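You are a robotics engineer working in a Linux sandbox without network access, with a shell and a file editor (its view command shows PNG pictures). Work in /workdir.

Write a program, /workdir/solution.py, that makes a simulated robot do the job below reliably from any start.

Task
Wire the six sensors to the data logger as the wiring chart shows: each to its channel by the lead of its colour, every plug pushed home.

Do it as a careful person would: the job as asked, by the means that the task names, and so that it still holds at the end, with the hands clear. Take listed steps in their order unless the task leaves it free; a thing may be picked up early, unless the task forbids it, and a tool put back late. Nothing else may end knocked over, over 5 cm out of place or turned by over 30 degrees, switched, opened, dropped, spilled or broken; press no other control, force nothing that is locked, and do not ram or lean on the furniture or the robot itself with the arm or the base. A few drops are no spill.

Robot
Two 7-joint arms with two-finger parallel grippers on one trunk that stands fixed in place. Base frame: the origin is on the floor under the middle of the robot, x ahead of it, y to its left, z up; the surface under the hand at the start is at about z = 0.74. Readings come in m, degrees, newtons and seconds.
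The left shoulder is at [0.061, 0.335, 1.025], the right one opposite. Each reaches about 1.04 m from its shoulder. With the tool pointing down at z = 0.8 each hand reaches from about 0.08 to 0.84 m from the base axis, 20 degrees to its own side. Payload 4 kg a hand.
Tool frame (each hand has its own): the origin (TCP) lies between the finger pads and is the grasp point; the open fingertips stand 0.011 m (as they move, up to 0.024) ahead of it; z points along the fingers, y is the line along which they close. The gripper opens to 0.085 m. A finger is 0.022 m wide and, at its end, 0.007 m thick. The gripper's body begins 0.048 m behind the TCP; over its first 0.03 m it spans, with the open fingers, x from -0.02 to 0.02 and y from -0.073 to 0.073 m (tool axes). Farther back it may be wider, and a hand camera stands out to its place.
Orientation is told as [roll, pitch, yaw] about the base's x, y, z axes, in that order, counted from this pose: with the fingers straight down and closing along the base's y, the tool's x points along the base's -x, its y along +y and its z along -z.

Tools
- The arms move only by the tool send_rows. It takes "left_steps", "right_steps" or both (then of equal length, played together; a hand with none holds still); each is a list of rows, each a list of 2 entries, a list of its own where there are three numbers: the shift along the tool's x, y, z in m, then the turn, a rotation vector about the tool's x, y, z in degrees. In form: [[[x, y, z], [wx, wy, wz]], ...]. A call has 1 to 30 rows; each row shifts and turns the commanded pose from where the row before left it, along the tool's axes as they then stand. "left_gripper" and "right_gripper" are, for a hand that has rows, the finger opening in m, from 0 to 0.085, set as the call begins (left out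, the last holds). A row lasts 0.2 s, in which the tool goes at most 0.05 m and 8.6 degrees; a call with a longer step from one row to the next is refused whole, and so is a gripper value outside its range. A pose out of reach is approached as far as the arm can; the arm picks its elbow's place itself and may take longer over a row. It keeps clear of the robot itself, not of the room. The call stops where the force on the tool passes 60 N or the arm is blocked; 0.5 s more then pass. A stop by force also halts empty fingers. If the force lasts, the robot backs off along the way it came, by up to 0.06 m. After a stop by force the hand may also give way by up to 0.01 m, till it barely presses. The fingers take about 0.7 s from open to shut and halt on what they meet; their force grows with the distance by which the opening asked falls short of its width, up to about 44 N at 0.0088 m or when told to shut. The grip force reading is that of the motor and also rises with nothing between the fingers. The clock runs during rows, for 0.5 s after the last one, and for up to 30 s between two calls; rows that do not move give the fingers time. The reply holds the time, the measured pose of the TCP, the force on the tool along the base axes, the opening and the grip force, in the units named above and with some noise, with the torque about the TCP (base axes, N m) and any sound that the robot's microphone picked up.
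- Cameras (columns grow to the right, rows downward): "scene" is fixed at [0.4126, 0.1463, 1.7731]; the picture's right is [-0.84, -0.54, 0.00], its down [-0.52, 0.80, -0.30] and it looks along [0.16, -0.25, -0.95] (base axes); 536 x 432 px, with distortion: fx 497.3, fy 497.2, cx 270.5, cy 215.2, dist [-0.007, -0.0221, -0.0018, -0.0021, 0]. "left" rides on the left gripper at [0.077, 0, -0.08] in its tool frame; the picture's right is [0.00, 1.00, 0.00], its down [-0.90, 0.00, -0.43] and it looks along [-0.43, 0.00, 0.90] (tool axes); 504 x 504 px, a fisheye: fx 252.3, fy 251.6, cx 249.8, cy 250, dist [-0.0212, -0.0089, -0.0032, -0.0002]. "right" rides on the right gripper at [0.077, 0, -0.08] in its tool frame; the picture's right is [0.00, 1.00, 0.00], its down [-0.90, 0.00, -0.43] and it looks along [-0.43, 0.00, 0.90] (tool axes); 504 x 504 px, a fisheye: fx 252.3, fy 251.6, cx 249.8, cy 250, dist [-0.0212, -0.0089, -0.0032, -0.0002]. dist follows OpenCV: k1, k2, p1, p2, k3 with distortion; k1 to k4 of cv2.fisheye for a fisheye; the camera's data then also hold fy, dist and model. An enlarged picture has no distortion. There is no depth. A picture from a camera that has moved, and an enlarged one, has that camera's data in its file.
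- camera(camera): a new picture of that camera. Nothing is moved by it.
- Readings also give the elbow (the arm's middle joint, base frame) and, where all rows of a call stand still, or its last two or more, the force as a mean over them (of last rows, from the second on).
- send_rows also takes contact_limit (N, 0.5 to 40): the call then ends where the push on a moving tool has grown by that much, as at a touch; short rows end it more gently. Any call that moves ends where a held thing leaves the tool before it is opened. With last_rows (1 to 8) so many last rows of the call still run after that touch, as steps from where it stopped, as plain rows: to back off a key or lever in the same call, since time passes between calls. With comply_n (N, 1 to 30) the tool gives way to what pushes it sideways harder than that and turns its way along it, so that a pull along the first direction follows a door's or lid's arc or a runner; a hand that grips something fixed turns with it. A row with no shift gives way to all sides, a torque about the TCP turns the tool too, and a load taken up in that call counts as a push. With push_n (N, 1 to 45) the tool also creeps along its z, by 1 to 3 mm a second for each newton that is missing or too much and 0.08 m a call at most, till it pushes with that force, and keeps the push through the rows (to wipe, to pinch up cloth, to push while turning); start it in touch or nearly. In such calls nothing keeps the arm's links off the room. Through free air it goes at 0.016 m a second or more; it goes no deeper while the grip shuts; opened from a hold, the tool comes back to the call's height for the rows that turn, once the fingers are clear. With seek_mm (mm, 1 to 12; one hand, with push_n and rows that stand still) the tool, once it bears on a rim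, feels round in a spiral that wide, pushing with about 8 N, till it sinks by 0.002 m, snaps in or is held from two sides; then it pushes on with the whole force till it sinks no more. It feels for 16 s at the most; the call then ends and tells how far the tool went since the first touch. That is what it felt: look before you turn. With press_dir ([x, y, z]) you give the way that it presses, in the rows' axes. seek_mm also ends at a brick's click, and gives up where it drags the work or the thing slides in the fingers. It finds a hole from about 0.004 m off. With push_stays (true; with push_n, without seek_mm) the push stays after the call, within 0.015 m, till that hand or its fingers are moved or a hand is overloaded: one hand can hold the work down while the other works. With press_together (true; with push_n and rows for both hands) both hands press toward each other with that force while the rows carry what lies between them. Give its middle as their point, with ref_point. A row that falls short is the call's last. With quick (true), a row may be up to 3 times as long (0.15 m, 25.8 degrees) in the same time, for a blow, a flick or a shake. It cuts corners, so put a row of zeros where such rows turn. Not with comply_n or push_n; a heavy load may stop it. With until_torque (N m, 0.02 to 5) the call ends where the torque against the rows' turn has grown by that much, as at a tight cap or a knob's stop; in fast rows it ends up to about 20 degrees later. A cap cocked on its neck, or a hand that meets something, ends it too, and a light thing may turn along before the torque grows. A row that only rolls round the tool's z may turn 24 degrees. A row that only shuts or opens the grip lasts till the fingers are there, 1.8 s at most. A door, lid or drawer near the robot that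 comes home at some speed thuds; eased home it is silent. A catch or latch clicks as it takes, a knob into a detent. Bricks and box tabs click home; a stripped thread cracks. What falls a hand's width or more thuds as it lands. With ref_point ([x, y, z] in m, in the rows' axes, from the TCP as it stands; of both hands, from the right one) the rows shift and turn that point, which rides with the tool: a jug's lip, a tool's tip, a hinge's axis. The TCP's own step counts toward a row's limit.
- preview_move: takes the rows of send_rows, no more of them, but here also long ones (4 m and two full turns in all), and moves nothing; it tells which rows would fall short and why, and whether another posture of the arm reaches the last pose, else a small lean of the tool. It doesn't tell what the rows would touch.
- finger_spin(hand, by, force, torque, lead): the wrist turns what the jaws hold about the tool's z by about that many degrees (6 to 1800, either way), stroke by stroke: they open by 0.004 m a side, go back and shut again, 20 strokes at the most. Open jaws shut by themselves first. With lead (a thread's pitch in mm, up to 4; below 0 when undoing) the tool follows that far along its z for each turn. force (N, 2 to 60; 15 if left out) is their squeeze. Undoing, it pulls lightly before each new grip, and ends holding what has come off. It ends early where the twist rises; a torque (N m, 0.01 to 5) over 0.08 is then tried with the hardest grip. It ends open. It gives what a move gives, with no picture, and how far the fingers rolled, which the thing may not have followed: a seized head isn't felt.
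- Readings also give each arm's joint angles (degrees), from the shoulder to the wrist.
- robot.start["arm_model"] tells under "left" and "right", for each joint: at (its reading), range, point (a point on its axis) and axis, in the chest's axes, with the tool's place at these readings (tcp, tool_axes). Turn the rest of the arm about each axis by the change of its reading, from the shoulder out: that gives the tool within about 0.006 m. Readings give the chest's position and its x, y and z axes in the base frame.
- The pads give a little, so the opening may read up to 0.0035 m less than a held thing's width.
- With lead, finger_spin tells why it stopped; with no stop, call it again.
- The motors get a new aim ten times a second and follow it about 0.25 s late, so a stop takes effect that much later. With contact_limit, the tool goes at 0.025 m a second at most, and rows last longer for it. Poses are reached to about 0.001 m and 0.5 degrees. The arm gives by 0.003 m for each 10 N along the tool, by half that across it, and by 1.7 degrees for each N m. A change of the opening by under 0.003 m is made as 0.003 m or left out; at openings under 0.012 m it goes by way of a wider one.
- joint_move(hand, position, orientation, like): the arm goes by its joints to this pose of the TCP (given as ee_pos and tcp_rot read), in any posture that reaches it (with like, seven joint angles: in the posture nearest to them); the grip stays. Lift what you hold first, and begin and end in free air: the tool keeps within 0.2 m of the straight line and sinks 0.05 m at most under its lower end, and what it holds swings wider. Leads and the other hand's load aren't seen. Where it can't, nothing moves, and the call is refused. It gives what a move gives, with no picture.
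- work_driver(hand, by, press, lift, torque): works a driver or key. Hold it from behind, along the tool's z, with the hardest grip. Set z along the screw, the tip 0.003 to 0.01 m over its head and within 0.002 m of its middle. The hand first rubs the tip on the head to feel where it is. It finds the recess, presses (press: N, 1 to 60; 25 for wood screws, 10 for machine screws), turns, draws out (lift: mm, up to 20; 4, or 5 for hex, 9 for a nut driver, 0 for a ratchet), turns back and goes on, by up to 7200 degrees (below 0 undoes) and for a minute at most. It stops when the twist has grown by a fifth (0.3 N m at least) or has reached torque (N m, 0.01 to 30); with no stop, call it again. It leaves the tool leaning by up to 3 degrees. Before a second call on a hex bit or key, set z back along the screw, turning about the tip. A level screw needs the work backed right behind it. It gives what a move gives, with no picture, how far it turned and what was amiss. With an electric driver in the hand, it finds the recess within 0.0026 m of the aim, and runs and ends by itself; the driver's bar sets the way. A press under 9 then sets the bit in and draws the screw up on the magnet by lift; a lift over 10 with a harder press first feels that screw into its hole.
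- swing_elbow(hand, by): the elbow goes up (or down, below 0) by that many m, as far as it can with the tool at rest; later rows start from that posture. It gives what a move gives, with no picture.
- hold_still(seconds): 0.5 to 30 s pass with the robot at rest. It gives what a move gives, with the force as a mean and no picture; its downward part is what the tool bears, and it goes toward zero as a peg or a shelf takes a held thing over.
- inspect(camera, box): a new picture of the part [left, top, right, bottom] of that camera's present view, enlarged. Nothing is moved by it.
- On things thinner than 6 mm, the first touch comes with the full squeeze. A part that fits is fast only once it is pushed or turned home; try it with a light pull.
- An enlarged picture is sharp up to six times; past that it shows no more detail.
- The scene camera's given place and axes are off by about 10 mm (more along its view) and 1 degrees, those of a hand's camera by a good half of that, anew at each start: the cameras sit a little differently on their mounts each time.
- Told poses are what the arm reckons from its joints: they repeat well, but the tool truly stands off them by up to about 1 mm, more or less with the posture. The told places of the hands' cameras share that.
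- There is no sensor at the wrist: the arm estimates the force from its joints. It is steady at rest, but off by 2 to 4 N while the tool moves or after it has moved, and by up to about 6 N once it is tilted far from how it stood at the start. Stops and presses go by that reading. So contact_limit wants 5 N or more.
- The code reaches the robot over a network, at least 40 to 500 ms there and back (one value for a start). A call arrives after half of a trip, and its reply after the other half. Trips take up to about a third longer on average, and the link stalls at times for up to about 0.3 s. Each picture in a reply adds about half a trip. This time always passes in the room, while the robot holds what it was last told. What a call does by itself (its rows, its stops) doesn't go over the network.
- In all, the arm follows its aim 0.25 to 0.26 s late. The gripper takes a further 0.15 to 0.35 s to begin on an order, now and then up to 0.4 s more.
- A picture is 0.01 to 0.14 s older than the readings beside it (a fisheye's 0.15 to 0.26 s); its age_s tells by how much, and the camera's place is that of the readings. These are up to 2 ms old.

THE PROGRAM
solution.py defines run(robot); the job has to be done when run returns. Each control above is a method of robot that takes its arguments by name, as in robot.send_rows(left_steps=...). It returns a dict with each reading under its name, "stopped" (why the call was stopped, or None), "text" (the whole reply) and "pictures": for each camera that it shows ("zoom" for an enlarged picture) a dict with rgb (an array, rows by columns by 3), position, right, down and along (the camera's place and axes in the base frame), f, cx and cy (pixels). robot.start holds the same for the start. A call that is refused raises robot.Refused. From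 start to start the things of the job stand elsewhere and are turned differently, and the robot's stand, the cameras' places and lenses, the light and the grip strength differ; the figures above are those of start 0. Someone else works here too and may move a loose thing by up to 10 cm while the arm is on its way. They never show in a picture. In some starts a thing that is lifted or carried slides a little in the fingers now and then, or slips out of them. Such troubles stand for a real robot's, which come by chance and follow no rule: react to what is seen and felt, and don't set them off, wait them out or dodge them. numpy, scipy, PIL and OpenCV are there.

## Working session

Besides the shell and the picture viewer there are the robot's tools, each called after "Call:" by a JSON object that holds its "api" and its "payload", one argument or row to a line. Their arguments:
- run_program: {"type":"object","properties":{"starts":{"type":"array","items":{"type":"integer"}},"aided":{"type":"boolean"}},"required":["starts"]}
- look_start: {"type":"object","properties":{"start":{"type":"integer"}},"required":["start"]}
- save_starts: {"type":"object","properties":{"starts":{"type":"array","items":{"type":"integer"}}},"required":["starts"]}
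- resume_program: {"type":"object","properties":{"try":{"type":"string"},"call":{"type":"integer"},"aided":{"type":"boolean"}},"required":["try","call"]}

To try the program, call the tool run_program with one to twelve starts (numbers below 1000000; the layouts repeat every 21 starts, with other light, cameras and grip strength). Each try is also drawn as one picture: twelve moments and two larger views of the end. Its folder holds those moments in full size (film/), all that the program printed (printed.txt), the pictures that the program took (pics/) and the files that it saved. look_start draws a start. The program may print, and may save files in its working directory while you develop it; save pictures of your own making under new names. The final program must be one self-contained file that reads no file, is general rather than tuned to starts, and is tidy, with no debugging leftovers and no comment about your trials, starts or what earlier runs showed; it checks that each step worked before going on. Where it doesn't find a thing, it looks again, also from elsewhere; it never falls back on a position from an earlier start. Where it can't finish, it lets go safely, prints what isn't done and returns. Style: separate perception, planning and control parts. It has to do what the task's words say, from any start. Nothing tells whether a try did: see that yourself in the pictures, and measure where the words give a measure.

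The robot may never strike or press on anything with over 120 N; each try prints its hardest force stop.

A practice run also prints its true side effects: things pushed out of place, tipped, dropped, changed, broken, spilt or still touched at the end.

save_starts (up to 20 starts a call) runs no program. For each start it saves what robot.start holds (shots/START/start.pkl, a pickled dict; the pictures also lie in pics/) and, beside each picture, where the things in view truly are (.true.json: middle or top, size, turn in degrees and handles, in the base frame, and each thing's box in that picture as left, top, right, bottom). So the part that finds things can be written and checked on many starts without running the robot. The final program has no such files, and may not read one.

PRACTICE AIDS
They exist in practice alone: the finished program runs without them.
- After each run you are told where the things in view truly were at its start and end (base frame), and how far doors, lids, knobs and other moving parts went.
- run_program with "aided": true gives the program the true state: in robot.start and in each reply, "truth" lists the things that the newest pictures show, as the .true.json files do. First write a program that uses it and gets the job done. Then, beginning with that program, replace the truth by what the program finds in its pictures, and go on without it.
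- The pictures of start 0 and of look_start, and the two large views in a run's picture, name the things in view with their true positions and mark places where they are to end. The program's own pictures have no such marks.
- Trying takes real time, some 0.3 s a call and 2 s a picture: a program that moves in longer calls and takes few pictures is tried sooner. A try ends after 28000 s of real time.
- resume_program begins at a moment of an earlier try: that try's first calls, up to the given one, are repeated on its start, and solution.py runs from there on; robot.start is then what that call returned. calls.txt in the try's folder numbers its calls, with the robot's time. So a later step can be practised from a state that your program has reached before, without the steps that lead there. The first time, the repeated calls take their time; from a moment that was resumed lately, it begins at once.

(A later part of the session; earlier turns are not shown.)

```bash
cd /workdir && cat parts/50_control.py parts/60_job.py
```

```text
# =============================================================================
# Control
# =============================================================================

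MAX_ROWS = 30
WIDE_OPEN = 0.085
RELEASE_OPENING = 0.024
TOUCH_FORCE = 8.0
SNAG_FORCE = 12.0
PLUG_WIDTHS = (0.012, 0.0148)
CABLE_WIDTHS = (0.0008, 0.0085)


class Arms:
    """Both arms: moves along waypoints, the grippers, and the hand cameras."""

    def __init__(self, robot):
        self.robot = robot
        self.reading = robot.start
        self.lens = {hand: robot.start["pictures"][hand] for hand in HANDS}
        self.mount_error = {hand: np.zeros(6) for hand in HANDS}
        self.aim = {hand: Pose(np.zeros(3)) for hand in HANDS}
        self.aim = {hand: self.pose(hand) for hand in HANDS}
        self.heard = Counter()

    def pose(self, hand):
        axes = Rotation.from_euler("xyz", self.reading[hand + "_tcp_rot"], degrees=True).as_matrix() @ TOOL_DOWN
        return Pose.from_axes(self.reading[hand + "_ee_pos"], axes, self.aim[hand].yaw)

    def opening(self, hand):
        return self.reading[hand + "_opening"]

    @staticmethod
    def _steps(start, waypoints, step, turn):
        """The poses, one a row, that lead through the waypoints."""
        poses = [start]
        for goal in waypoints:
            last = poses[-1]
            count = int(np.ceil(max(np.linalg.norm(goal.position - last.position) / step, last.angle_to(goal) / turn)))
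            poses += [last.towards(goal, (i + 1) / count) for i in range(count)]
        return poses

    @staticmethod
    def _rows(poses):
        return [[a.to_tool(b.position).tolist(),
                 Rotation.from_matrix(a.axes.T @ b.axes).as_rotvec(degrees=True).tolist()]
                for a, b in zip(poses, poses[1:])]

    def _tracks(self, paths, step, turn, settle=0):
        tracks = {hand: self._steps(self.aim[hand], path, step, turn) for hand, path in paths.items()}
        length = max(2, max(len(track) for track in tracks.values()) + settle)
        return {hand: track + track[-1:] * (length - len(track)) for hand, track in tracks.items()}

    def can_follow(self, paths):
        """Whether each hand could go through its waypoints."""
        tracks = self._tracks(paths, 0.5, 60.0)
        try:
            reply = self.robot.preview_move(**{hand + "_steps": self._rows(track) for hand, track in tracks.items()})
        except self.robot.Refused:
            return False
        return "fall short" not in reply["text"]

    def move(self, paths, step=0.045, turn=8.0, settle=0, grip=None, **options):
        """Move each hand through its waypoints. Returns whether that ran without a stop."""
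        tracks = self._tracks(paths, step, turn, settle)
        if grip is not None:
            options.update({hand + "_gripper": grip for hand in paths})
        for first in range(0, max(len(track) for track in tracks.values()) - 1, MAX_ROWS):
            pieces = {hand: track[first:first + MAX_ROWS + 1] for hand, track in tracks.items()}
            self.reading = self.robot.send_rows(
                **{hand + "_steps": self._rows(piece) for hand, piece in pieces.items()}, **options)
            self.heard.update(sound for sound in ("snap", "pop") if sound in str(self.reading.get("heard")))
            self.aim.update({hand: piece[-1] for hand, piece in pieces.items()})
            if self.reading["stopped"]:
                self.aim.update({hand: self.pose(hand) for hand in paths})
                return False
        return True

    def go(self, paths, **options):
        """Move through free air and come to rest. Returns whether every hand arrived."""
        for _ in range(2):
            if not self.move(paths, settle=2, **options):
                return False
            self.aim.update({hand: self.pose(hand) for hand in paths})
            paths = {hand: path[-1:] for hand, path in paths.items()
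                     if np.linalg.norm(self.aim[hand].position - path[-1].position) > 0.004
                     or self.aim[hand].angle_to(path[-1]) > 2.5}
            if not paths:
                return True
        return False

    def centre_wrist(self, hand):
        """Turn the wrist over if that leaves its last joint more room to both sides. The tool's pose stays."""
        angles = np.array(self.reading[hand + "_joint angles"])
        if abs(angles[6]) > 90:
            angles[4:] = wrap(angles[4] + 180), -angles[5], wrap(angles[6] + 180)
            try:
                self.reading = self.robot.joint_move(hand=hand, position=self.reading[hand + "_ee_pos"],
                                                     orientation=self.reading[hand + "_tcp_rot"], like=angles.tolist())
            except self.robot.Refused:
                return
            self.aim[hand] = self.pose(hand)

    def carry(self, hand, waypoints):
        """Move a held lead. Returns False if it snags or is lost."""
        return self.go({hand: waypoints}, step=0.02, contact_limit=SNAG_FORCE)

    def lower(self, hand, pose):
        """Go down to a pose, or to a touch before it. Returns how far above it the hand ends."""
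        self.move({hand: [pose]}, step=0.004, settle=1, contact_limit=TOUCH_FORCE)
        return self.pose(hand).position[2] - pose.position[2]

    def shut(self, hand):
        self.move({hand: []}, grip=0.0, settle=3)

    def holds(self, hand, widths):
        return widths[0] < self.opening(hand) < widths[1]

    def let_go(self, hand, height):
        """Take the load off the arm, open the fingers and go straight up to a height."""
        self.move({hand: [self.pose(hand)]}, step=0.005)
        self.move({hand: []}, grip=RELEASE_OPENING, settle=3)
        self.go({hand: [self.aim[hand].at_height(max(height, self.aim[hand].position[2]))]}, step=0.02)

    def push(self, hand, home, inward):
        """Push a held plug toward its home pose, harder and harder until it snaps in. Returns whether it did."""
        snaps = self.heard["snap"]
        self.move({hand: [home.shifted(-inward * (PIN_TIP - COLLAR_FRONT + 0.003))]}, step=0.005)
        for depth in np.linspace(0.002, MOST_PUSH, 5):
            unstopped = self.move({hand: [home.shifted(inward * depth)]}, step=0.002, settle=1)
            if self.heard["snap"] > snaps or not unstopped:
                break
        return self.heard["snap"] > snaps

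    def look(self, hand, points):
        """An enlarged picture by a hand's camera that takes in the points."""
        pose = self.pose(hand)
        right, down, along = (pose.axes @ CAMERA_AXES).T
        lens = dict(self.lens[hand], position=pose.to_base(CAMERA_MOUNT), right=right, down=down, along=along)
        pixels = View(lens, self.mount_error[hand]).project(points).reshape(-1, 2)
        limit = np.array(lens["rgb"].shape[1::-1])
        low, high = np.clip(pixels.min(axis=0), 0, limit), np.clip(pixels.max(axis=0), 0, limit)
        size = np.maximum(high - low, 40)
        low = np.clip((low + high - size) / 2, 0, limit - size)
        box = [int(v) for v in np.round([*low, *(low + size)])]
        return View(self.robot.inspect(camera=hand, box=box)["pictures"]["zoom"], self.mount_error[hand])


# =============================================================================
# The job
# =============================================================================

# Looks at the row, for the left hand: (metres left of the logger's middle, distance, yaw, pitch).
CLOSE_LOOKS = [(0.29, 0.25, 0, -35), (0.26, 0.23, -15, -20), (0.27, 0.22, 40, -25),
               (0.22, 0.28, 0, -3), (0.06, 0.23, -25, -35), (0.04, 0.22, 15, -20)]
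MORE_LOOKS = [(0.36, 0.28, 15, -30), (0.18, 0.26, -10, -42), (0.0, 0.28, -10, -28)]
# Looks at the table, for the left hand: (out, left, height).
OVERVIEWS = [(0.15, 0.24, 0.34), (0.10, 0.30, 0.36), (0.20, 0.20, 0.31)]
MOST_SETBACKS = 14
HOME_GAP = 0.0025
SEEN_PLUG = 0.48


class Job:
    def __init__(self, robot):
        self.arms = Arms(robot)
        self.reach = Reach(robot.start)
        self.row = None
        self.row_views = []
        self.setbacks = Counter()
        self.failed_grasps = []

    # ---- Getting about ----

    def can_visit(self, hand, waypoints):
        idle = aside_pose(OTHER[hand], waypoints + [self.arms.aim[hand]])
        return self.arms.can_follow({hand: waypoints, OTHER[hand]: [idle]})

    def make_room(self, hand, waypoints):
        """Move the other hand away from where this one is going."""
        idle = OTHER[hand]
        aside = aside_pose(idle, waypoints + [self.arms.aim[hand]])
        return self.arms.go({idle: self.path_to(idle, aside)})

    def path_to(self, hand, pose):
        return [pose] if self.row is None else route(self.row, self.arms.aim[hand], pose)

    def look_from(self, hand, pose, points):
        """An enlarged picture from a pose, with the other hand out of the way. None if the pose is out of reach."""
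        path = self.path_to(hand, pose)
        if self.can_visit(hand, path) and self.make_room(hand, path) and self.arms.go({hand: path}):
            return self.arms.look(hand, points)
        return None

    def stand_clear(self):
        """Let go of anything that is held and take both hands up and away."""
        for hand in HANDS:
            if self.row is not None and self.arms.opening(hand) < PLUG_WIDTHS[1]:
                self.put_down(hand, None)
        self.arms.go({hand: self.path_to(hand, Pose([0.42, SIDE[hand] * 0.5, 1.12], SIDE[hand] * 15.0)) for hand in HANDS})

    # ---- Learning the bench ----

    def locate_row(self):
        """The rough place of the logger's middle, from high above the bench."""
        rings = []
        for x, y in ((0.47, -0.05), (0.42, 0.05), (0.52, -0.12)):
            poses = {hand: Pose([x, y + SIDE[hand] * 0.21, 1.0], pitch=-30) for hand in HANDS}
            self.arms.go({hand: [pose] for hand, pose in poses.items()}, grip=WIDE_OPEN)
            for hand, pose in poses.items():
                xs, ys = (x + 0.05, x + 0.35), (pose.position[1] - 0.32, pose.position[1] + 0.32)
                view = self.arms.look(hand, [[a, b, TABLE_Z + SOCKET_HEIGHT] for a in xs for b in ys])
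                rings += find_rings(view, xs, ys)
            sensors = np.array([position for kind, position in rings if kind == "sensor"]).reshape(-1, 3)
            if len(sensors) and (np.diff(np.sort(sensors[:, 1])) > 0.04).sum() == len(COLOURS) - 1:
                return np.array([np.median(sensors[:, 0]), (sensors[:, 1].min() + sensors[:, 1].max()) / 2, sensors[0, 2]])
        return None

    def survey(self):
        """Find every socket and calibrate both hand cameras."""
        middle = self.locate_row()
        if middle is None:
            return False
        sightings, pictures = [], []
        for looks in (CLOSE_LOOKS, MORE_LOOKS):
            for hand in HANDS:
                for left, distance, yaw, pitch in looks:
                    target = middle + [0.0, SIDE[hand] * left, 0.0]
                    frame = [target + [0.0, y * distance, z] for y in (-0.6, 0.6) for z in (-0.04, 0.05)]
                    view = self.look_from(hand, viewing_pose(target, distance, SIDE[hand] * yaw, pitch), frame)
                    if view is not None:
                        pictures.append((hand, view.picture))
                        sightings += sight_rings(hand, view, target[0] + np.array([-0.03, 0.03]),
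                                                 target[1] + np.array([-0.25, 0.25]))
                self.arms.go({hand: [aside_pose(hand, [Pose(middle)])]})
            solved = solve_row(sightings)
            if solved:
                self.row, self.arms.mount_error = solved
                self.row_views = [View(picture, self.arms.mount_error[hand]) for hand, picture in pictures]
                return True
        return False

    def learn_wiring(self):
        """Read the chart and give every socket its colour."""
        hands = sorted(HANDS, key=lambda hand: -SIDE[hand] * self.row.centre[1])
        for out, left, height in ((0.04, 0.0, 0.37), (0.0, 0.04, 0.41), (0.08, -0.04, 0.42)):
            for hand in hands:
                pose = Pose(self.row.point(out, left, height), self.row.heading, -35)
                view = self.look_from(hand, pose, chart_points(self.row, step=0.01))
                chart = view and read_chart(view, self.row)
                if chart and assign_colours(self.row, chart, self.row_views):
                    return True
        return False

    # ---- Looking at the leads ----

    def map_table(self):
        """Map the whole table; after setbacks, from other places."""
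        row = self.row
        out, left, height = OVERVIEWS[sum(self.setbacks.values()) % len(OVERVIEWS)]
        poses = {hand: Pose(row.point(out, SIDE[hand] * left, height), row.heading) for hand in HANDS}
        self.arms.go({hand: self.path_to(hand, pose) for hand, pose in poses.items()}, grip=WIDE_OPEN)
        views = [self.arms.look(hand, [row.point(out, SIDE[hand] * left) for out in (0.0, 0.36) for left in lefts])
                 for hand in HANDS for lefts in ((-0.03, 0.29), (0.25, 0.58))]
        row.table_depth = row.table_depth or find_table_edge(row, views)
        return TableMap(row, views, (0.0, row.table_depth), (-0.6, 0.6), step=0.001)

    def frame_around(self, point, size):
        return [point + a * self.row.inward + b * self.row.leftward for a in (-size, size) for b in (-size, size)]

    def map_around(self, view, point, size):
        out, left = self.row.out(point), self.row.left(point)
        return TableMap(self.row, [view], (out - size, out + size), (left - size, left + size), step=0.0005)

    def look_down_on(self, errand):
        """A close map of a plug's surroundings from straight above, where hanging cables show in their true places."""
        plug = errand.plug
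        pose = grasp_pose(self.row, plug.position, plug.heading, PLUG_PITCH)
        middle, size = plug.position - 0.035 * direction(plug.heading), 0.095
        for hand in wiring_hands(self.row, self.reach, pose, errand.socket)[:1] + self.reach.hands_for([pose]):
            for above in poses_to_look_down(self.row, self.reach, hand, plug.position):
                view = self.look_from(hand, above, self.frame_around(middle, size))
                if view is not None:
                    return self.map_around(view, middle, size)
        return None

    # ---- Handling a plug ----

    def take(self, hand, plug, grasp):
        """Close the fingers on a plug or its cable and draw it clear. Returns how the plug sits, or None."""
        arms, above = self.arms, grasp.pose.shifted(0.025 * UP)
        if not arms.go({hand: self.path_to(hand, above)}, grip=grasp.opening):
            return None
        view = arms.look(hand, self.frame_around(grasp.point, 0.04))
        offset = self.map_around(view, grasp.point, 0.04).offset_of(plug.colour, grasp.point, grasp.pose.yaw)
        if offset is None:
            return None
        if arms.lower(hand, grasp.pose.shifted(offset - 0.003 * UP)) < 0.008:
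            hold = Hold(arms.pose(hand).to_tool(plug.position) * [1.0, 0.0, 1.0], grasp.pose.pitch)
            arms.shut(hand)
            widths = PLUG_WIDTHS if grasp.on_plug else CABLE_WIDTHS
            if (arms.holds(hand, widths) and arms.carry(hand, [arms.aim[hand].shifted(0.005 * UP), grasp.drawn_back])
                    and arms.holds(hand, widths)):
                return hold
        arms.let_go(hand, self.row.table_z + TRAVEL_HEIGHT)
        return None

    def plug_in(self, hand, socket, hold):
        """Carry the held plug to a socket, measure how it sits and push it home. Returns whether it is in."""
        arms, row = self.arms, self.row
        path = self.path_to(hand, seat_pose(row, socket, hold, -STANDOFF))
        for _ in range(2):
            if not arms.carry(hand, path) or not arms.holds(hand, PLUG_WIDTHS):
                return False
            pose = arms.pose(hand)
            view = arms.look(hand, pose.to_base([hold.point(along) + [0.0, y, 0.0]
                                                 for along in (-0.032, 0.065) for y in (-0.02, 0.02)]))
            seen, score = fit_hold(view, pose, hold)
            hold = seen if score > SEEN_PLUG else hold
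            if not is_firm(hold):
                return False
            ring, _, support = fit_ring(view, socket.kind, socket.position, row.inward)
            home = seat_pose(row, socket, hold).shifted((ring - socket.position) * (support > 0.45))
            if not arms.carry(hand, [home.shifted(-0.02 * row.inward)]):
                return False
            if arms.push(hand, home, row.inward):
                arms.let_go(hand, row.table_z + TRAVEL_HEIGHT + 0.02)
                return True
            path = [home.shifted(-STANDOFF * row.inward)]
            arms.move({hand: path}, step=0.004)
        return False

    def put_down(self, hand, pose):
        """Lay the held lead down at a pose, or else below the hand, and let go."""
        arms, row = self.arms, self.row
        if arms.opening(hand) > CABLE_WIDTHS[0]:
            if pose is None or not arms.carry(hand, self.path_to(hand, landing_start(pose))):
                here = arms.aim[hand]
                pose = grasp_pose(row, here.at_height(row.table_z + PLUG_RADIUS).position, here.yaw, here.pitch)
            arms.lower(hand, pose.shifted(0.001 * UP))
        arms.let_go(hand, row.table_z + TRAVEL_HEIGHT)

    def run_errand(self, table, errand):
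        """Wire the errand's plug, or else lay it where that can be done. Returns whether it is wired."""
        row, close = self.row, self.look_down_on(errand)
        if close is None:
            return False
        expected = errand.plug
        found = [plug for plug in close.find_plugs(expected.colour) if level_distance(plug.position, expected.position) < 0.025]
        plug = min(found, key=lambda plug: level_distance(plug.position, expected.position), default=replace(expected, score=0.0))
        errand = replace(errand, plug=plug)
        grasps = (grasp for grasp in free_grasps(row, close, plug)
                  if all(level_distance(grasp.point, point) > 0.004 for point in self.failed_grasps))
        for hand, grasp, laid in itertools.islice(possible_moves(row, self.reach, table, errand, grasps), 12):
            goal = laid or seat_pose(row, errand.socket, usual_hold(row), MOST_PUSH)
            path = self.path_to(hand, grasp.pose) + route(row, grasp.drawn_back, goal)
            if self.can_visit(hand, path) and self.make_room(hand, path):
                break
        else:
            return False
        hold = self.take(hand, plug, grasp)
        if hold is None:
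            self.failed_grasps.append(grasp.point)
            return False
        if laid is None:
            if self.plug_in(hand, errand.socket, hold):
                return True
            laid = laying_pose(row, self.reach, table, errand, hand, grasp, self.arms.aim[hand].position)
        self.put_down(hand, laid)
        return False

    # ---- Checking ----

    def gap_at(self, socket):
        """How far a socket's plug is from home, or None if no plug is seen in it."""
        seat = self.row.seat(socket)
        for yaw, pitch in ((0.0, -5.0), (20.0, -15.0), (-20.0, -15.0)):
            pose = viewing_pose(seat, 0.24, self.row.heading + yaw, pitch)
            for hand in self.reach.hands_for([pose])[:1]:
                view = self.look_from(hand, pose, self.frame_around(seat, 0.04))
                gap, score = (None, 0.0) if view is None else fit_seat(view, self.row, socket)
                if score > SEEN_PLUG:
                    return gap
        return None

    def press_home(self, socket, gap):
        """Take a plug that stands out of its socket by its body and push it again."""
        arms, row = self.arms, self.row
        home = seat_pose(row, socket, usual_hold(row)).shifted(-0.003 * row.inward)
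        pose = home.shifted(-gap * row.inward)
        for hand in self.reach.hands_for([home.shifted(MOST_PUSH * row.inward)])[:1]:
            path = self.path_to(hand, pose.shifted(0.025 * UP))
            if self.make_room(hand, path) and arms.go({hand: path}, grip=RELEASE_OPENING):
                if arms.lower(hand, pose) < 0.003:
                    arms.shut(hand)
                    if arms.holds(hand, PLUG_WIDTHS):
                        arms.push(hand, home, row.inward)
                arms.let_go(hand, row.table_z + TRAVEL_HEIGHT + 0.02)

    def check_sockets(self):
        """Look at every socket that should hold a plug, and push in those that stand out. Returns the ones that still do."""
        self.arms.heard["pop"] = 0
        proud = []
        for socket in [socket for socket in self.row.sockets if socket.filled]:
            gap = self.gap_at(socket)
            for _ in range(2):
                if gap is not None and gap > HOME_GAP:
                    self.press_home(socket, gap)
                    gap = self.gap_at(socket)
            socket.filled = gap is not None
            if socket.filled and gap > HOME_GAP:
                proud.append(socket)
        return proud

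    # ---- The whole job ----

    def open_colours(self):
        """The leads that have a loose end and haven't been given up."""
        return [colour for colour in COLOURS if self.setbacks[colour] < MOST_SETBACKS
                and not all(socket.filled for socket in self.row.of_colour(colour))]

    def take_step(self):
        """Map the table and get on with one plug. A lead that keeps failing waits for the others."""
        table = self.map_table()
        colours = self.open_colours()
        least = min(self.setbacks[colour] // 4 for colour in colours)
        leads = {colour: table.find_lead(colour) for colour in colours if self.setbacks[colour] // 4 == least}
        unseen = [colour for colour, lead in leads.items() if lead is None]
        if len(unseen) == len(leads):
            self.setbacks.update(unseen)
            return
        lead = choose_lead(self.row, [lead for lead in leads.values() if lead is not None])
        errand = choose_errand(self.row, table, lead)
        errand.socket.filled = self.run_errand(table, errand)
        if not errand.socket.filled:
            self.setbacks[lead.colour] += 1

    def work(self):
        """Do the job. Returns what isn't done, in words."""
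        self.stand_clear()
        for hand in HANDS:
            self.arms.centre_wrist(hand)
        if not self.survey():
            return ["the sockets weren't found, so nothing is wired"]
        if not self.learn_wiring():
            return ["the chart couldn't be read, so nothing is wired"]
        proud = []
        for _ in range(4):
            while self.open_colours() and not self.arms.heard["pop"]:
                self.take_step()
            proud = self.check_sockets()
            if not self.open_colours():
                break
        return ([f"the {s.colour} lead isn't in its {s.kind} socket" for s in self.row.sockets if not s.filled]
                + [f"the {s.colour} plug isn't fully home in its {s.kind} socket" for s in proud])


def run(robot):
    job = Job(robot)
    try:
        left_to_do = job.work()
    except robot.Refused as refusal:
        left_to_do = [f"the work ended early, as the robot refused a call ({refusal})"]
    job.stand_clear()
    print("Not done: " + "; ".join(left_to_do) if left_to_do else "All six sensors are wired, with every plug home.")
```

```bash
cd /workdir && cat parts/30_table.py parts/35_held.py && cat dev/wrap.py dev/build.py
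```

```text
# =============================================================================
# Perception: leads on the table
# =============================================================================

SURE_PLUG = 0.7
TRACE_STEP = 0.005


@dataclass(eq=False)
class Plug:
    """A plug that lies loose: the middle of its body, and where its pin points."""
    colour: str
    position: np.ndarray
    heading: float
    score: float = 0.0


@dataclass(eq=False)
class Lead:
    """A lead with its loose plugs, and the colours that lie on top of it."""
    colour: str
    plugs: list
    under: set


def find_table_edge(row, views):
    """How far the table reaches out in front of the sockets."""
    outs = np.arange(0.22, 0.44, 0.002)
    points = grid(row.point(0.0, 0.0), -row.inward, outs, row.leftward, np.arange(-0.45, 0.45, 0.005))
    steps = []
    for view in views:
        shade = np.log(view.sample(points).mean(axis=2) + 10.0)
        change = np.abs(ndimage.gaussian_filter1d(shade, 1.0, axis=0, order=1)) * view.covers(points)
        steps.append(change[:, view.covers(points[len(outs) // 2])])
    profile = np.median(np.hstack(steps), axis=1)
    edges = (profile == ndimage.maximum_filter1d(profile, 7)) & (profile >= min(0.025, profile.max()))
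    return float(outs[edges.argmax()])


def lead_shares(image, on_table, step):
    """How far each pixel of a picture of the table shows each lead."""
    image = blur(image, 0.0005 / step)
    table = np.median(image[on_table], axis=0)
    bare = on_table & (np.ptp(image / table, axis=-1) < 0.22)
    stride = max(1, int(round(0.003 / step)))
    nearest = ndimage.distance_transform_edt(~bare[::stride, ::stride], return_distances=False, return_indices=True)
    filled = np.clip(image[::stride, ::stride][tuple(nearest)], 1, 255).astype(np.uint8)
    ground = cv2.resize(blur(cv2.medianBlur(filled, 15).astype(np.float32), 1.0), image.shape[1::-1])
    relative = image / ground
    shares = colour_shares(relative)
    for share in shares.values():
        clear = share[on_table & (share > 0.35)]
        if clear.size * step ** 2 > 0.0002:
            share /= np.percentile(clear, 85)
    tint = np.maximum(np.maximum(0.95 - relative[..., 2], np.ptp(relative, axis=-1) - 0.4), 0.0)
    warmth = np.clip((relative[..., 0] - relative[..., 2]) / 0.04, 0.0, 1.0)
    shares["white"] = np.clip((relative[..., 0] - 1.02) / 0.25, 0.0, 1.0) * np.clip(1.0 - tint / 0.08, 0.0, 1.0) * warmth
    return {colour: (np.clip(2.5 * share - 0.75, 0.0, 1.0) * on_table).astype(np.float32) for colour, share in shares.items()}


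def plug_template():
    """Places around a plug (along, across), weighted by whether its colour is expected there."""
    half_length = BODY_FRONT + 0.001
    along, across = (a.ravel() for a in np.meshgrid(np.arange(-0.042, 0.040, 0.001), np.arange(-0.012, 0.0121, 0.001)))
    side = np.abs(across)
    body, tail = np.abs(along) <= half_length, along < -half_length - 0.002
    taper = np.interp(along, [PLUG_TAIL, -half_length], [CABLE_RADIUS, 0.0042])
    regions = [(body & (side < PLUG_RADIUS), 0.65),
               (tail & (side <= taper), 0.35),
               (body & (side > PLUG_RADIUS + 0.0005), -0.45),
               (tail & (along > -0.03) & (side > taper + 0.0015) & (side < 0.009), -0.4),
               ((along > half_length + 0.002) & (along < COLLAR_FRONT + 0.002) & (side < PLUG_RADIUS), -0.12),
               ((along > PIN_TIP + 0.002) & (side < 0.004), -0.15)]
    weights = sum(region * weight / region.sum() for region, weight in regions)
    return np.column_stack([along, across])[weights != 0], weights[weights != 0]


class TableMap:
    """Where each lead's colour lies on the table, as seen from above by one or more views."""

    TEMPLATE, WEIGHTS = plug_template()

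    def __init__(self, row, views, out_range, left_range, step):
        self.row, self.views, self.step = row, views, step
        self.origin = row.point(out_range[0], left_range[1], PLUG_RADIUS)
        self.axes = np.stack([-row.leftward, -row.inward], axis=1)
        self.points = grid(self.origin, -row.inward, np.arange(0, np.ptp(out_range), step),
                           -row.leftward, np.arange(0, np.ptp(left_range), step))
        self.shares = {colour: np.zeros(self.points.shape[:2], np.float32) for colour in COLOURS}
        nearest = np.full(self.points.shape[:2], np.inf)
        outs = row.out(self.points)
        for view in views:
            seen = view.covers(self.points) & (outs > 0.003) & (outs < row.table_depth - 0.004)
            for part in ndimage.find_objects(seen.astype(int)):
                distance = np.where(seen[part], np.linalg.norm(self.points[part] - view.position, axis=-1), np.inf)
                for colour, share in lead_shares(view.sample(self.points[part]), seen[part], step).items():
                    np.copyto(self.shares[colour][part], share, where=distance < nearest[part])
                nearest[part] = np.minimum(nearest[part], distance)
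        self.shares["white"] *= outs > BRACKET_DEPTH
        self.seen = np.isfinite(nearest)
        self.others = {colour: np.max([self.shares[other] for other in COLOURS if other != colour], axis=0)
                       for colour in COLOURS}

    def at(self, layer, points):
        pixels = (np.asarray(points) - self.origin) @ self.axes / self.step
        return ndimage.map_coordinates(layer, [pixels[..., 1], pixels[..., 0]], order=1)

    def patch(self, layer, point, heading, along, across):
        """A layer's values on a grid around a point: rows along the heading, columns across it."""
        return self.at(layer, grid(point, direction(heading), along, direction(heading + 90.0), across))

    def appears_at(self, point):
        """Where something that is above the table shows in the map."""
        eye = min((view.position for view in self.views), key=lambda eye: np.linalg.norm(eye - point))
        return eye + (point - eye) * (self.origin[2] - eye[2]) / (point[2] - eye[2])

    def find_plugs(self, colour):
        """The likeliest loose plugs of a colour, best first."""
        own = self.shares[colour]
        evidence = np.maximum(own, 0.45 * self.others[colour])
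        thick = blur(own, 0.0045 / self.step)
        peaks = (thick == ndimage.maximum_filter(thick, int(0.012 / self.step))) & (thick > 0.4)
        order = np.argsort(-thick[peaks])[:10]
        taken = [self.appears_at(self.row.seat(socket, along)) for socket in self.row.of_colour(colour)
                 if socket.filled for along in (0.0, SHOULDER, PLUG_TAIL)]
        plugs = []
        for plug in sorted((self._fit_plug(colour, evidence, p) for p in self.points[peaks][order]), key=lambda p: -p.score):
            ahead = self.patch(own, plug.position, plug.heading, np.arange(0.016, 0.05, 0.004), np.arange(-8, 9) / 1000)
            runs_on = ahead.max(axis=1).min() > 0.5 and plug.score < SURE_PLUG
            if plug.score > 0.45 and not runs_on and all(level_distance(plug.position, p) > 0.0125 for p in taken):
                plugs.append(plug)
                taken.append(plug.position)
        return plugs

    def _fit_plug(self, colour, evidence, near):
        def scores(trials):
            """Each trial is a shift in x and y (mm) and a heading."""
            cos, sin = np.cos(np.radians(trials[:, 2:])), np.sin(np.radians(trials[:, 2:]))
            along, across = self.TEMPLATE.T
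            points = np.stack([near[0] + trials[:, :1] / 1000 + cos * along - sin * across,
                               near[1] + trials[:, 1:2] / 1000 + sin * along + cos * across], axis=-1)
            return sample(evidence, (points - self.origin[:2]) @ self.axes[:2] / self.step) @ self.WEIGHTS

        trials = np.array([[*(shift * direction(h)[:2]), h] for h in range(0, 360, 10) for shift in range(-9, 10, 3)])
        best = trials[scores(trials).argmax()]
        pattern = np.array(list(itertools.product((-2, -1, 0, 1, 2), repeat=3))) * [1.0, 1.0, 3.0]
        for scale in (1.0, 0.5, 0.25, 0.12):
            trials = best + scale * pattern
            best = trials[scores(trials).argmax()]
        return Plug(colour, near + np.append(best[:2] / 1000, 0.0), float(wrap(best[2])), float(scores(best[None])[0]))

    def trace(self, colour, start, heading, length):
        """Follow a cable from a point, also where it passes under others. Returns points TRACE_STEP apart."""
        own, others = (blur(layer, 0.001 / self.step) for layer in (self.shares[colour], self.others[colour]))
        gain = np.maximum(np.sqrt(own), 0.35 * others) - 0.4
        turns = np.arange(-24.0, 25.0, 4.0)
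        paths, headings, totals = start[None, None], np.array([heading]), np.zeros(1)
        best, best_total = paths[0], 0.0
        while paths.shape[1] < min(length / TRACE_STEP, len(best) + 10):
            parents, turn = np.repeat(np.arange(len(paths)), len(turns)), np.tile(turns, len(paths))
            headings = headings[parents] + turn
            ends = paths[parents, -1] + TRACE_STEP * direction(headings)
            totals = totals[parents] + self.at(gain, ends) - (turn / 45.0) ** 2
            order = np.argsort(-totals)
            cells = np.round(np.column_stack([ends[order, :2] / 0.0015, headings[order] / 8.0]))
            kept = order[np.sort(np.unique(cells, axis=0, return_index=True)[1])[:60]]
            paths = np.concatenate([paths[parents[kept]], ends[kept, None]], axis=1)
            headings, totals = headings[kept], totals[kept]
            if totals[0] > best_total:
                best, best_total = paths[0], totals[0]
        return best

    def cable_of(self, plug, length=CABLE_LENGTH + 0.04):
        return self.trace(plug.colour, plug.position + PLUG_TAIL * direction(plug.heading), plug.heading + 180.0, length)

    def colours_over(self, colour, cable):
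        """The colours that hide a stretch of a traced cable."""
        points = np.linspace(cable[:-1], cable[1:], 5, endpoint=False).reshape(-1, 3)
        shares = np.array([self.at(self.shares[other], points) for other in COLOURS])
        stretches, count = ndimage.label(shares.max(axis=0) > shares[COLOURS.index(colour)] + 0.3)
        return {COLOURS[shares[:, stretches == i + 1].sum(axis=1).argmax()] for i in range(count)
                if (stretches == i + 1).sum() > 1}

    def find_lead(self, colour):
        """A lead that has a loose end, or None if it isn't seen. A hidden plug is taken to be where its cable ends."""
        filled = [socket for socket in self.row.of_colour(colour) if socket.filled]
        found, loose = self.find_plugs(colour), 2 - len(filled)
        plugs = found[:loose]
        if not filled and not plugs:
            return None
        if len(plugs) < loose or plugs[-1].score < SURE_PLUG:
            cable = self.cable_of(Plug(colour, self.appears_at(self.row.seat(filled[0], SHOULDER)), self.row.heading)
                                  if filled else plugs[0])
            if len(cable) > 3 and (len(plugs) < loose or len(cable) * TRACE_STEP > 0.8 * CABLE_LENGTH):
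                at_end = [plug for plug in found[loose - 1:] if level_distance(plug.position, cable[-1]) < 0.04]
                plugs[loose - 1:] = at_end[:1] or [Plug(colour, cable[-1], heading_of(cable[-1] - cable[-4]))]
        if len(plugs) < loose:
            return None
        return Lead(colour, plugs, set().union(*(self.colours_over(colour, self.cable_of(plug)) for plug in plugs)))

    def offset_of(self, colour, point, heading):
        """The sideways shift from a point to the middle of the lead that runs by it. None if it doesn't."""
        across = np.arange(-0.0105, 0.0106, 0.0005)
        own = self.patch(self.shares[colour], point, heading, np.arange(-0.006, 0.0061, 0.001), across)
        if np.median(own[:, np.abs(across) < 0.005].max(axis=1)) < 0.5:
            return None
        return direction(heading + 90.0) * float(own.sum(axis=0) @ across / own.sum())


# =============================================================================
# Perception: a plug seen from close by
# =============================================================================

@dataclass
class Hold:
    """How a plug sits in the fingers: its middle in the tool frame, and the tool's pitch that makes it level."""
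    centre: np.ndarray
    pitch: float

    @property
    def axis(self):
        return Pose(np.zeros(3), pitch=self.pitch).axes[0]

    def point(self, along):
        return self.centre + along * self.axis


def plug_outline(eye):
    """The edges of a plug that show from a point behind it, in the plug's frame (x along it, z up).

    Returns points on them, their tangents, and weights that give each edge an equal say.
    """
    facing, reach = np.arctan2(eye[2], eye[1]), np.hypot(eye[1], eye[2])

    def surface(along, radius, angle):
        return np.column_stack(np.broadcast_arrays(along, radius * np.cos(facing + angle), radius * np.sin(facing + angle)))

    def rim(along, radius, first, last):
        return surface(along, radius, np.radians(np.linspace(first, last, 25)))

    def flank(rear, front, sign):
        slope = (front[1] - rear[1]) / (front[0] - rear[0])
        grazing = np.arccos(np.clip((rear[1] + slope * (eye[0] - rear[0])) / reach, -1.0, 1.0))
        return surface(*np.linspace(rear, front, 25).T, sign * grazing)

    edges = [(rim(BODY_FRONT, PLUG_RADIUS, -65, 65), 1.5), (rim(COLLAR_FRONT, COLLAR_RADIUS, -65, 65), 1.0),
             (rim(SHOULDER, PLUG_RADIUS, -70, 70), 1.0)]
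    for sign in (-1, 1):
        edges += [(flank((PLUG_TAIL, RELIEF_RADII[0]), (RELIEF_STEP, RELIEF_RADII[1]), sign), 0.6),
                  (rim(PLUG_TAIL, RELIEF_RADII[0], sign * 100, sign * 130), 0.2),
                  (rim(SHOULDER, PLUG_RADIUS, sign * 80, sign * 135), 0.9)]
    weights = np.concatenate([np.full(len(points), weight) for points, weight in edges])
    return (np.vstack([points for points, _ in edges]), np.vstack([np.gradient(points, axis=0) for points, _ in edges]),
            weights / weights.sum())


def edge_slopes(view, sigma):
    """The picture's slopes along its columns and rows, on a scale that treats light and shade alike."""
    image = blur(np.sqrt(view.rgb.astype(np.float32) + 10.0), sigma)
    return [sigma * cv2.Sobel(image, -1, *order, scale=1 / 8) for order in ((1, 0), (0, 1))]


def outline_match(view, slopes, outline, centres, axes):
    """How well the picture's edges follow a plug's outline (0 to 1), for each trial of its place and axes (as rows)."""
    points, tangents, weights = outline
    pixels = view.project(centres[:, None] + points @ axes)
    along = unit(view.project(centres[:, None] + (points + tangents) @ axes) - pixels)
    across = sample(slopes[0], pixels) * along[..., 1:] - sample(slopes[1], pixels) * along[..., :1]
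    strength = np.linalg.norm(across, axis=-1)
    return (strength / (strength + 0.5)) @ weights


def fit_hold(view, pose, guess):
    """Fit the held plug's outline, starting from a guess. Returns the hold and how well it fits."""
    eye = pose.to_tool(view.position)
    sight = unit((guess.centre - eye) * [1.0, 0.0, 1.0])
    shifts = np.array([np.cross([0.0, 1.0, 0.0], sight), sight, [0.0, 1.0, 0.0]]) / 1000
    outline = plug_outline(Pose(np.zeros(3), pitch=guess.pitch).axes @ (eye - guess.centre))

    def scores(trials, slopes):
        """Each trial is a shift across, along and beside the line of sight (mm) and a change of pitch."""
        axes = Rotation.from_euler("y", guess.pitch + trials[:, 3:], degrees=True).as_matrix() @ TOOL_DOWN @ pose.axes.T
        centres = pose.to_base(guess.centre + trials[:, :3] @ shifts)
        return outline_match(view, slopes, outline, centres, axes) - 0.0012 * trials[:, 1] ** 2

    trials = np.array(list(itertools.product(np.arange(-7, 7.1, 0.7), (-5, 0, 5), np.arange(-2.4, 2.5, 0.8),
                                             np.arange(-24, 25, 4))))
    coarse, fine = edge_slopes(view, 2.5), edge_slopes(view, 1.2)
    pattern = np.array(list(itertools.product((-1, 0, 1), repeat=4))) * [0.3, 2.0, 0.2, 1.2]
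    fits = []
    for best in trials[np.argsort(-scores(trials, coarse))[:3]]:
        for scale, slopes in [(1.0, coarse)] * 3 + [(0.5, fine)] * 3 + [(0.25, fine)] * 3 + [(0.1, fine)] * 3:
            values = scores(best + scale * pattern, slopes)
            best = best + scale * pattern[values.argmax()]
        fits.append((values.max(), best))
    score, best = max(fits, key=lambda fit: fit[0])
    return Hold(guess.centre + best[:3] @ shifts, guess.pitch + best[3]), float(score)


def fit_seat(view, row, socket):
    """How far the plug in a socket is from home, and how well its outline fits there."""
    axes = np.array([row.inward, row.leftward, UP])
    outline = plug_outline(axes @ (view.position - row.seat(socket)))
    trials = np.array(list(itertools.product(np.arange(-0.009, 0.003, 0.0002), np.arange(-0.002, 0.0021, 0.00025), [0.0])))
    scores = outline_match(view, edge_slopes(view, 1.5), outline, row.seat(socket) + trials @ axes, axes)
    return -float(trials[scores.argmax(), 0]), float(scores.max())

# ======== DEV ONLY ========
import pickle,json,time,copy,traceback,base64
_real_run=run
def _f(v):
    if isinstance(v,Pose): return 'P(%s y%.0f p%.0f)'%(_f(v.position),v.yaw,v.pitch)
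    if isinstance(v,np.ndarray): return '['+' '.join('%.1f'%(x*1000) for x in v.ravel()[:6])+']'
    if isinstance(v,Plug): return '%s%s h%.0f s%.2f'%(v.colour,_f(v.position[:2]),v.heading,v.score)
    if isinstance(v,Socket): return '%s-%s'%(v.colour,v.kind)
    if isinstance(v,Errand): return 'E(%s->%s)'%(_f(v.plug),_f(v.socket))
    if isinstance(v,Grasp): return 'G(b%.0f %s)'%(v.behind*1000,_f(v.pose))
    if isinstance(v,Hold): return 'H(%s p%.1f)'%(_f(v.centre),v.pitch)
    if isinstance(v,Lead): return 'L(%s under %s)'%(v.colour,sorted(v.under))
    if isinstance(v,(float,np.floating)): return '%.4f'%v
    if isinstance(v,(list,tuple)): return '('+', '.join(_f(x) for x in v[:6])+')'
    if isinstance(v,(Job,Arms,Row,TableMap,View,Reach)): return '.'
    return str(v)[:60]
def run(robot):
    log=open('log.txt','w'); S=dict(n=0,t=0,depth=0,step=0,truth=None,views=[]); G=globals()
    def P(*x): print('%4d %5.0f'%(S['n'],S['t']),' '*S['depth'],*x,file=log,flush=True)
    class R:
        Refused=robot.Refused; start=robot.start
        def __getattr__(s,name):
            def call(**k):
                S['n']+=1
                try: r=getattr(robot,name)(**k)
                except robot.Refused as e: P('REFUSED',name,e); raise
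                S['t']=r.get('time_s',S['t'])
                if name=='preview_move' and 'fall short' in r['text']: P('preview:',r['text'][:200].replace('\n',' '))
                if name=='send_rows':
                    hs=[h for h in HANDS if h+'_steps' in k]
                    if r['stopped'] or r.get('heard') or S.get('verbose'): P('>',*[(h[0],_f(np.array(r[h+'_ee_pos'])),r[h+'_force'],r[h+'_opening']) for h in hs],str(r['stopped'])[:70],r.get('heard'))
                return r
            return call
    def spy(owner,name,verbose=False):
        fn=G[name] if owner is None else getattr(owner,name)
        def w(*a,**k):
            old=S.get('verbose'); S['verbose']=old or verbose; S['depth']+=1
            try: r=fn(*a,**k)
            finally: S['depth']-=1; S['verbose']=old
            P(name,*[x for x in map(_f,a) if x!='.'],'=>',_f(r)); return r
        if owner is None: G[name]=w
        else: setattr(owner,name,w)
    for n in ('survey','learn_wiring','take','plug_in','put_down','gap_at','press_home','check_sockets'): spy(Job,n)
    for n in ('lower',): spy(Arms,n)
    for n in ('push','shut'): spy(Arms,n,True)
    for n in ('choose_lead','choose_errand','fit_hold','fit_seat'): spy(None,n)
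    spy(TableMap,'offset_of')
    fr=fit_ring
    def fit_ring2(view,kind,centre,*a,**k):
        r=fr(view,kind,centre,*a,**k)
        if S['step']: P('ring',_f(r[0]-centre),'%.2f'%r[2])
        return r
    G['fit_ring']=fit_ring2
    go=Arms.go
    def go2(self,paths,**k):
        r=go(self,paths,**k)
        if not r: P('GO FAILED',*[(h,_f(p[-1]),_f(self.pose(h)),self.reading[h+'_joint angles']) for h,p in paths.items()])
        return r
    Arms.go=go2
    look=Arms.look
    def look2(self,hand,points):
        v=look(self,hand,points); S['views'].append(dict(n=S['n'],hand=hand,pose=vars(self.pose(hand)),pic={k:x for k,x in v.picture.items()})); return v
    Arms.look=look2
    def state(job):
        r=job.row
        return dict(n=S['n'],row=r and dict(sockets=[vars(s).copy() for s in r.sockets],centre=r.centre,heading=r.heading,table_depth=r.table_depth),err=job.arms.mount_error,
            setbacks=dict(job.setbacks),failed=list(job.failed_grasps),reach=vars(job.reach),lens={h:dict(p,rgb=p['rgb'].shape) for h,p in job.arms.lens.items()},yaw={h:p.yaw for h,p in job.arms.aim.items()})
    def saving(name):
        fn=getattr(Job,name)
        def w(job):
            st=state(job); S['step']+=1; S['views']=[]
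            P('==== step',S['step'],name,''.join(s.colour[0].upper() if s.filled else '.' for s in job.row.sockets),_f(job.row.centre) if S['step']==1 else '')
            try: return fn(job)
            finally: pickle.dump((st,S['views']),open('step%02d.pkl'%S['step'],'wb'))
        setattr(Job,name,w)
    saving('take_step'); saving('check_sockets')
    rb=R()
    if 'RESUME' in G:
        st=pickle.loads(base64.b64decode(RESUME))
        rb.start=dict(robot.start,pictures={h:dict(p,rgb=np.zeros(p['rgb'],np.uint8)) for h,p in st['lens'].items()})
        Reach.__init__=lambda self,start:vars(self).update(st['reach'])
        def survey(job):
            job.row=Row([Socket(**s) for s in st['row']['sockets']],st['row']['centre'],st['row']['heading'],st['row']['table_depth'])
            job.arms.mount_error=st['err']; job.setbacks.update(st['setbacks']); job.failed_grasps=st['failed']; return True
        sc=Job.stand_clear
        Job.survey=survey; Job.learn_wiring=lambda job:True; Arms.centre_wrist=lambda *a:None
        Job.stand_clear=lambda job:job.row and sc(job)
        S['n']=st['n']
    t0=time.time()
    try: _real_run(rb)
    except Exception: P(traceback.format_exc()); raise
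    finally: P('real seconds',round(time.time()-t0))
import sys,glob,pickle,base64
# usage: build.py [resume:runs/X/stepNN.pkl] [extra files appended]
args=sys.argv[1:]; res=None
if args and args[0].startswith('resume:'): res=args.pop(0)[7:]
src=''.join(open(f).read() for f in sorted(glob.glob('/workdir/parts/*.py')))
open('/workdir/dev/sol.py','w').write(src)
if res:
    st=pickle.load(open(res,'rb'))[0]; print('resume at call',st['n'])
    src+='\nRESUME=%r\n'%base64.b64encode(pickle.dumps(st))
for a in args: src+='\n'+open(a).read()
open('/workdir/solution.py','w').write(src.rstrip('\n')+'\n')
compile(src,'solution.py','exec')
```

```bash
cd /workdir && cat dev/step.py dev/brief.py dev/seq.py dev/why.py dev/viz.py dev/t8.py; ls runs | tail -20; ls shots shots/0 shots/0/pics
```

```text
from viz import *
import sol
def load_step(run,n):
    st,V=pickle.load(open(f'/workdir/runs/{run}/step{n:02d}.pkl','rb'))
    r=st['row']; row=Row([Socket(**s) for s in r['sockets']],r['centre'],r['heading'],r['table_depth'] or .333)
    reach=Reach.__new__(Reach); vars(reach).update(st['reach'])
    views=[View(v['pic'],st['err'][v['hand']]) for v in V]
    return st,row,reach,views,V
def overview(run,n):
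    st,row,reach,views,V=load_step(run,n)
    m=TableMap(row,views[:4],(0,row.table_depth),(-.6,.6),.001)
    return m,row,reach,views,st
def photo(m):
    img=np.zeros(m.seen.shape+(3,),np.float32); near=np.full(m.seen.shape,9.)
    for v in m.views:
        d=np.where(v.covers(m.points),np.linalg.norm(m.points-v.position,axis=-1),9); img=np.where((d<near)[...,None],v.sample(m.points),img); near=np.minimum(d,near)
    return img
def close_map(row,view,plug):
    mid=plug.position-0.035*direction(plug.heading); o,l=row.out(mid),row.left(mid)
    return TableMap(row,[view],(o-.095,o+.095),(l-.095,l+.095),.0005)
if __name__=='__main__':
    # step.py run:step ...  -> overview photo + close view of each
    ims=[]
    for a in sys.argv[1:]:
        run,n=a.split(':'); m,row,reach,views,st=overview(run,int(n))
        im=np.ascontiguousarray(np.clip(photo(m)[:,130:1070],0,255).astype(np.uint8)); cv2.putText(im,a,(5,320),0,.6,(0,0,0),2)
        extra=[cv2.resize(v.rgb,(int(v.rgb.shape[1]*im.shape[0]/v.rgb.shape[0]),im.shape[0]),interpolation=cv2.INTER_AREA) for v in views[4:6]]
        ims.append(np.hstack([im]+extra))
    mont(ims,1)
import sys,re
# one line per step
for run in sys.argv[1:]:
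    print('##',run); cur=None; out=[]
    for l in open(f'/workdir/runs/{run}/log.txt'):
        t=l[11:].strip()
        if t.startswith('==== step'):
            cur=[t.split()[2]+' '+t.split()[4]]; out.append(cur)
        elif cur is None: 
            if 'False' in t or 'FAIL' in t or 'REFUSED' in t: print(t[:150])
        elif t.startswith('choose_lead'): cur.append(re.sub(r"[\[\]',]",'',t.split('=> L(')[1][:-1]).replace(' under ','<').rstrip('<'))
        elif t.startswith('choose_errand'):
            m=re.search(r'=> E\(\w+\[(\S+) (\S+)\] h(\S+) s(\S+)->\w+-(\w)',t); cur.append('(%.0f,%.0f h%s s%s)>%s'%(float(m[1]),float(m[2]),m[3],m[4][1:],m[5]))
        elif t.startswith('take '):
            m=re.search(r'take (\w).*G\(b(\d+).*=> (\w)',t); cur.append('%s b%s %s'%(m[1],m[2],'ok' if m[3]=='H' else 'FAIL'))
        elif t.startswith('offset_of') and 'None' in t: cur.append('gone')
        elif t.startswith('plug_in'): cur.append('IN' if t.endswith('True') else 'NOT-IN')
        elif t.startswith('put_down'): cur.append('lay'+re.sub(r'\.\d','',t.split('=>')[0].split(' ',2)[2]).replace('P([','(').replace(']',''))
        elif t.startswith('push') and t.endswith('False'): cur.append('nosnap')
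        elif t.startswith('GO FAILED'): cur.append('GOFAIL')
        elif t.startswith('preview'): cur.append('pv')
        elif t.startswith('gap_at'): cur.append(t.split('=> ')[1][:7] if 'None' in t else '%.1f'%(1000*float(t.split('=> ')[1])))
        elif t.startswith('press_home'): cur.append('PRESS')
        elif t.startswith('>'):
            for k in ('pop','left the tool','thud'):
                if k in t: cur.append(k.upper())
        elif t.startswith('real') or 'Error' in t or 'REFUSED' in t: cur.append(t[:100])
    last=None
    for c in out:
        k=re.sub(r'[-\d.]','',' '.join(c[1:]))
        if len(c)==3 and k==last: print(c[0].split()[0],end=' ')
        else: print(('\n' if last is not None else '')+' '.join(c),end=' ')
        last=k
    print()
from step import *
# seq.py cols x0 x1 run:a,b,c ...  overview photos only
cols,x0,x1=map(int,sys.argv[1:4]); ims=[]
for a in sys.argv[4:]:
    run,ns=a.split(':')
    for n in ns.split(','):
        st,row,reach,views,V=load_step(run,int(n))
        m=TableMap.__new__(TableMap); m.views=views[:4]
        m.points=grid(row.point(0,.6,.007),-row.inward,np.arange(0,.333,.001),-row.leftward,np.arange(0,1.2,.001)); m.seen=m.points[...,0]>0
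        im=np.ascontiguousarray(np.clip(photo(m)[:,x0:x1],0,255).astype(np.uint8)); cv2.putText(im,run[-2:]+':'+n,(5,320),0,.7,(0,0,0),2); im[:,-3:]=0; im[-3:]=0
        ims.append(im)
mont(ims,cols,sc=min(1,1500/(cols*(x1-x0))))
from step import *
run,n=sys.argv[1].split(':'); colour=sys.argv[2]
m,row,reach,views,st=overview(run,int(n))
lead=m.find_lead(colour); e=choose_errand(row,m,lead); print(e.plug,lead.plugs)
p=views[4].picture; print({k:p[k] for k in p if k in('f','cx','cy','model')},p['rgb'].shape)
c=close_map(row,views[4],e.plug); F=c.find_plugs(colour); print(F)
plug=min(F,key=lambda p:level_distance(p.position,e.plug.position),default=e.plug)
fr=sol.fingers_have_room; hc=sol.hand_is_clear
def fr2(t,col,g): r=fr(t,col,g); print('%.0f'%(g.behind*1000),'room' if r else 'no',hc(row,g.pose),end='; '); return r
sol.fingers_have_room=fr2
G=list(free_grasps(row,c,plug)); print(len(G))
mont([photo(c),paint(c,F,[c.cable_of(plug,.12)])],2)
from io_ import *
from sol import *
PAL={'red':(230,30,30),'orange':(255,140,0),'yellow':(255,240,0),'green':(0,190,60),'blue':(40,90,255),'white':(255,255,255)}
def paint(m,plugs=(),lines=()):
    im=np.zeros(m.seen.shape+(3,),np.float32)+30*m.seen[...,None]
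    for c,s in m.shares.items(): im=im+s[...,None]*np.array(PAL[c])*.85
    im=np.clip(im,0,255).astype(np.uint8).copy()
    px=lambda p:tuple(np.round((p-m.origin)@m.axes/m.step).astype(int).tolist())
    for p in plugs:
        cv2.line(im,px(p.position),px(p.position+PIN_TIP*direction(p.heading)),(255,0,255),1)
        cv2.putText(im,'%d'%(p.score*100),px(p.position+[0,-.009,0]),0,.35,(0,255,255),1)
    for l in lines:
        for q in l[::2]: cv2.circle(im,px(q),1,(0,255,255),-1)
    return im
from r14 import *
import time
ims=[]
st0=pickle.load(open('shots/0/start.pkl','rb')); reach=Reach(st0)
done=[('red','sensor'),('orange','sensor'),('yellow','channel'),('white','channel'),('green','sensor'),('blue','channel')]
for st,k in ((3,0),(3,4),(10,0),(15,6),(0,6),(10,6)):
    row,err,pairs,P=load14(st)
    for c,kind in done[:k]:
        if (st,c) not in ((3,'yellow'),(0,'green')): [s for s in row.of_colour(c) if s.kind==kind][0].filled=True
    t=time.time()
    m=TableMap(row,pairs[k],(0,.333),(-.6,.6),.001)
    L=[m.find_lead(c) for c in COLOURS]; t1=time.time()
    print(st,k,[(l.colour,sorted(l.under)) if l else None for l in L])
    L=[l for l in L if l]
    lead=choose_lead(row,L); e=choose_errand(row,m,lead); t2=time.time()
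    mv=next(possible_moves(row,reach,m,e,free_grasps(row,m,e.plug)),None)
    print('   ',lead.colour,e.socket.kind,e.plug.position,mv and (mv[0],mv[1].behind,mv[2]),[[round(next((g.behind for g in free_grasps(row,m,p)),-1)*1000) for p in l.plugs] for l in L],round(t1-t,1),round(t2-t1,1),round(time.time()-t2,1))
    ims.append(paint(m,[p for l in L for p in l.plugs],[m.cable_of(l.plugs[0]) for l in L])[:,150:1050])
mont(ims,2,sc=.9)
013_start1
013_start10
013_start15
013_start16
013_start18
013_start2
013_start6
013_start7
014_start0
014_start10
014_start15
014_start3
015_start0
016_start0
017_start0
018_start0
019_start0
019_start10
019_start15
019_start3
shots:
0
1
10
11
12
13
14
15
16
17
18
19
2
3
4
5
6
7
8
9

shots/0:
pics
start.pkl

shots/0/pics:
000_left.json
000_left.png
000_left.true.json
000_right.json
000_right.png
000_right.true.json
000_scene.json
000_scene.png
000_scene.true.json
```

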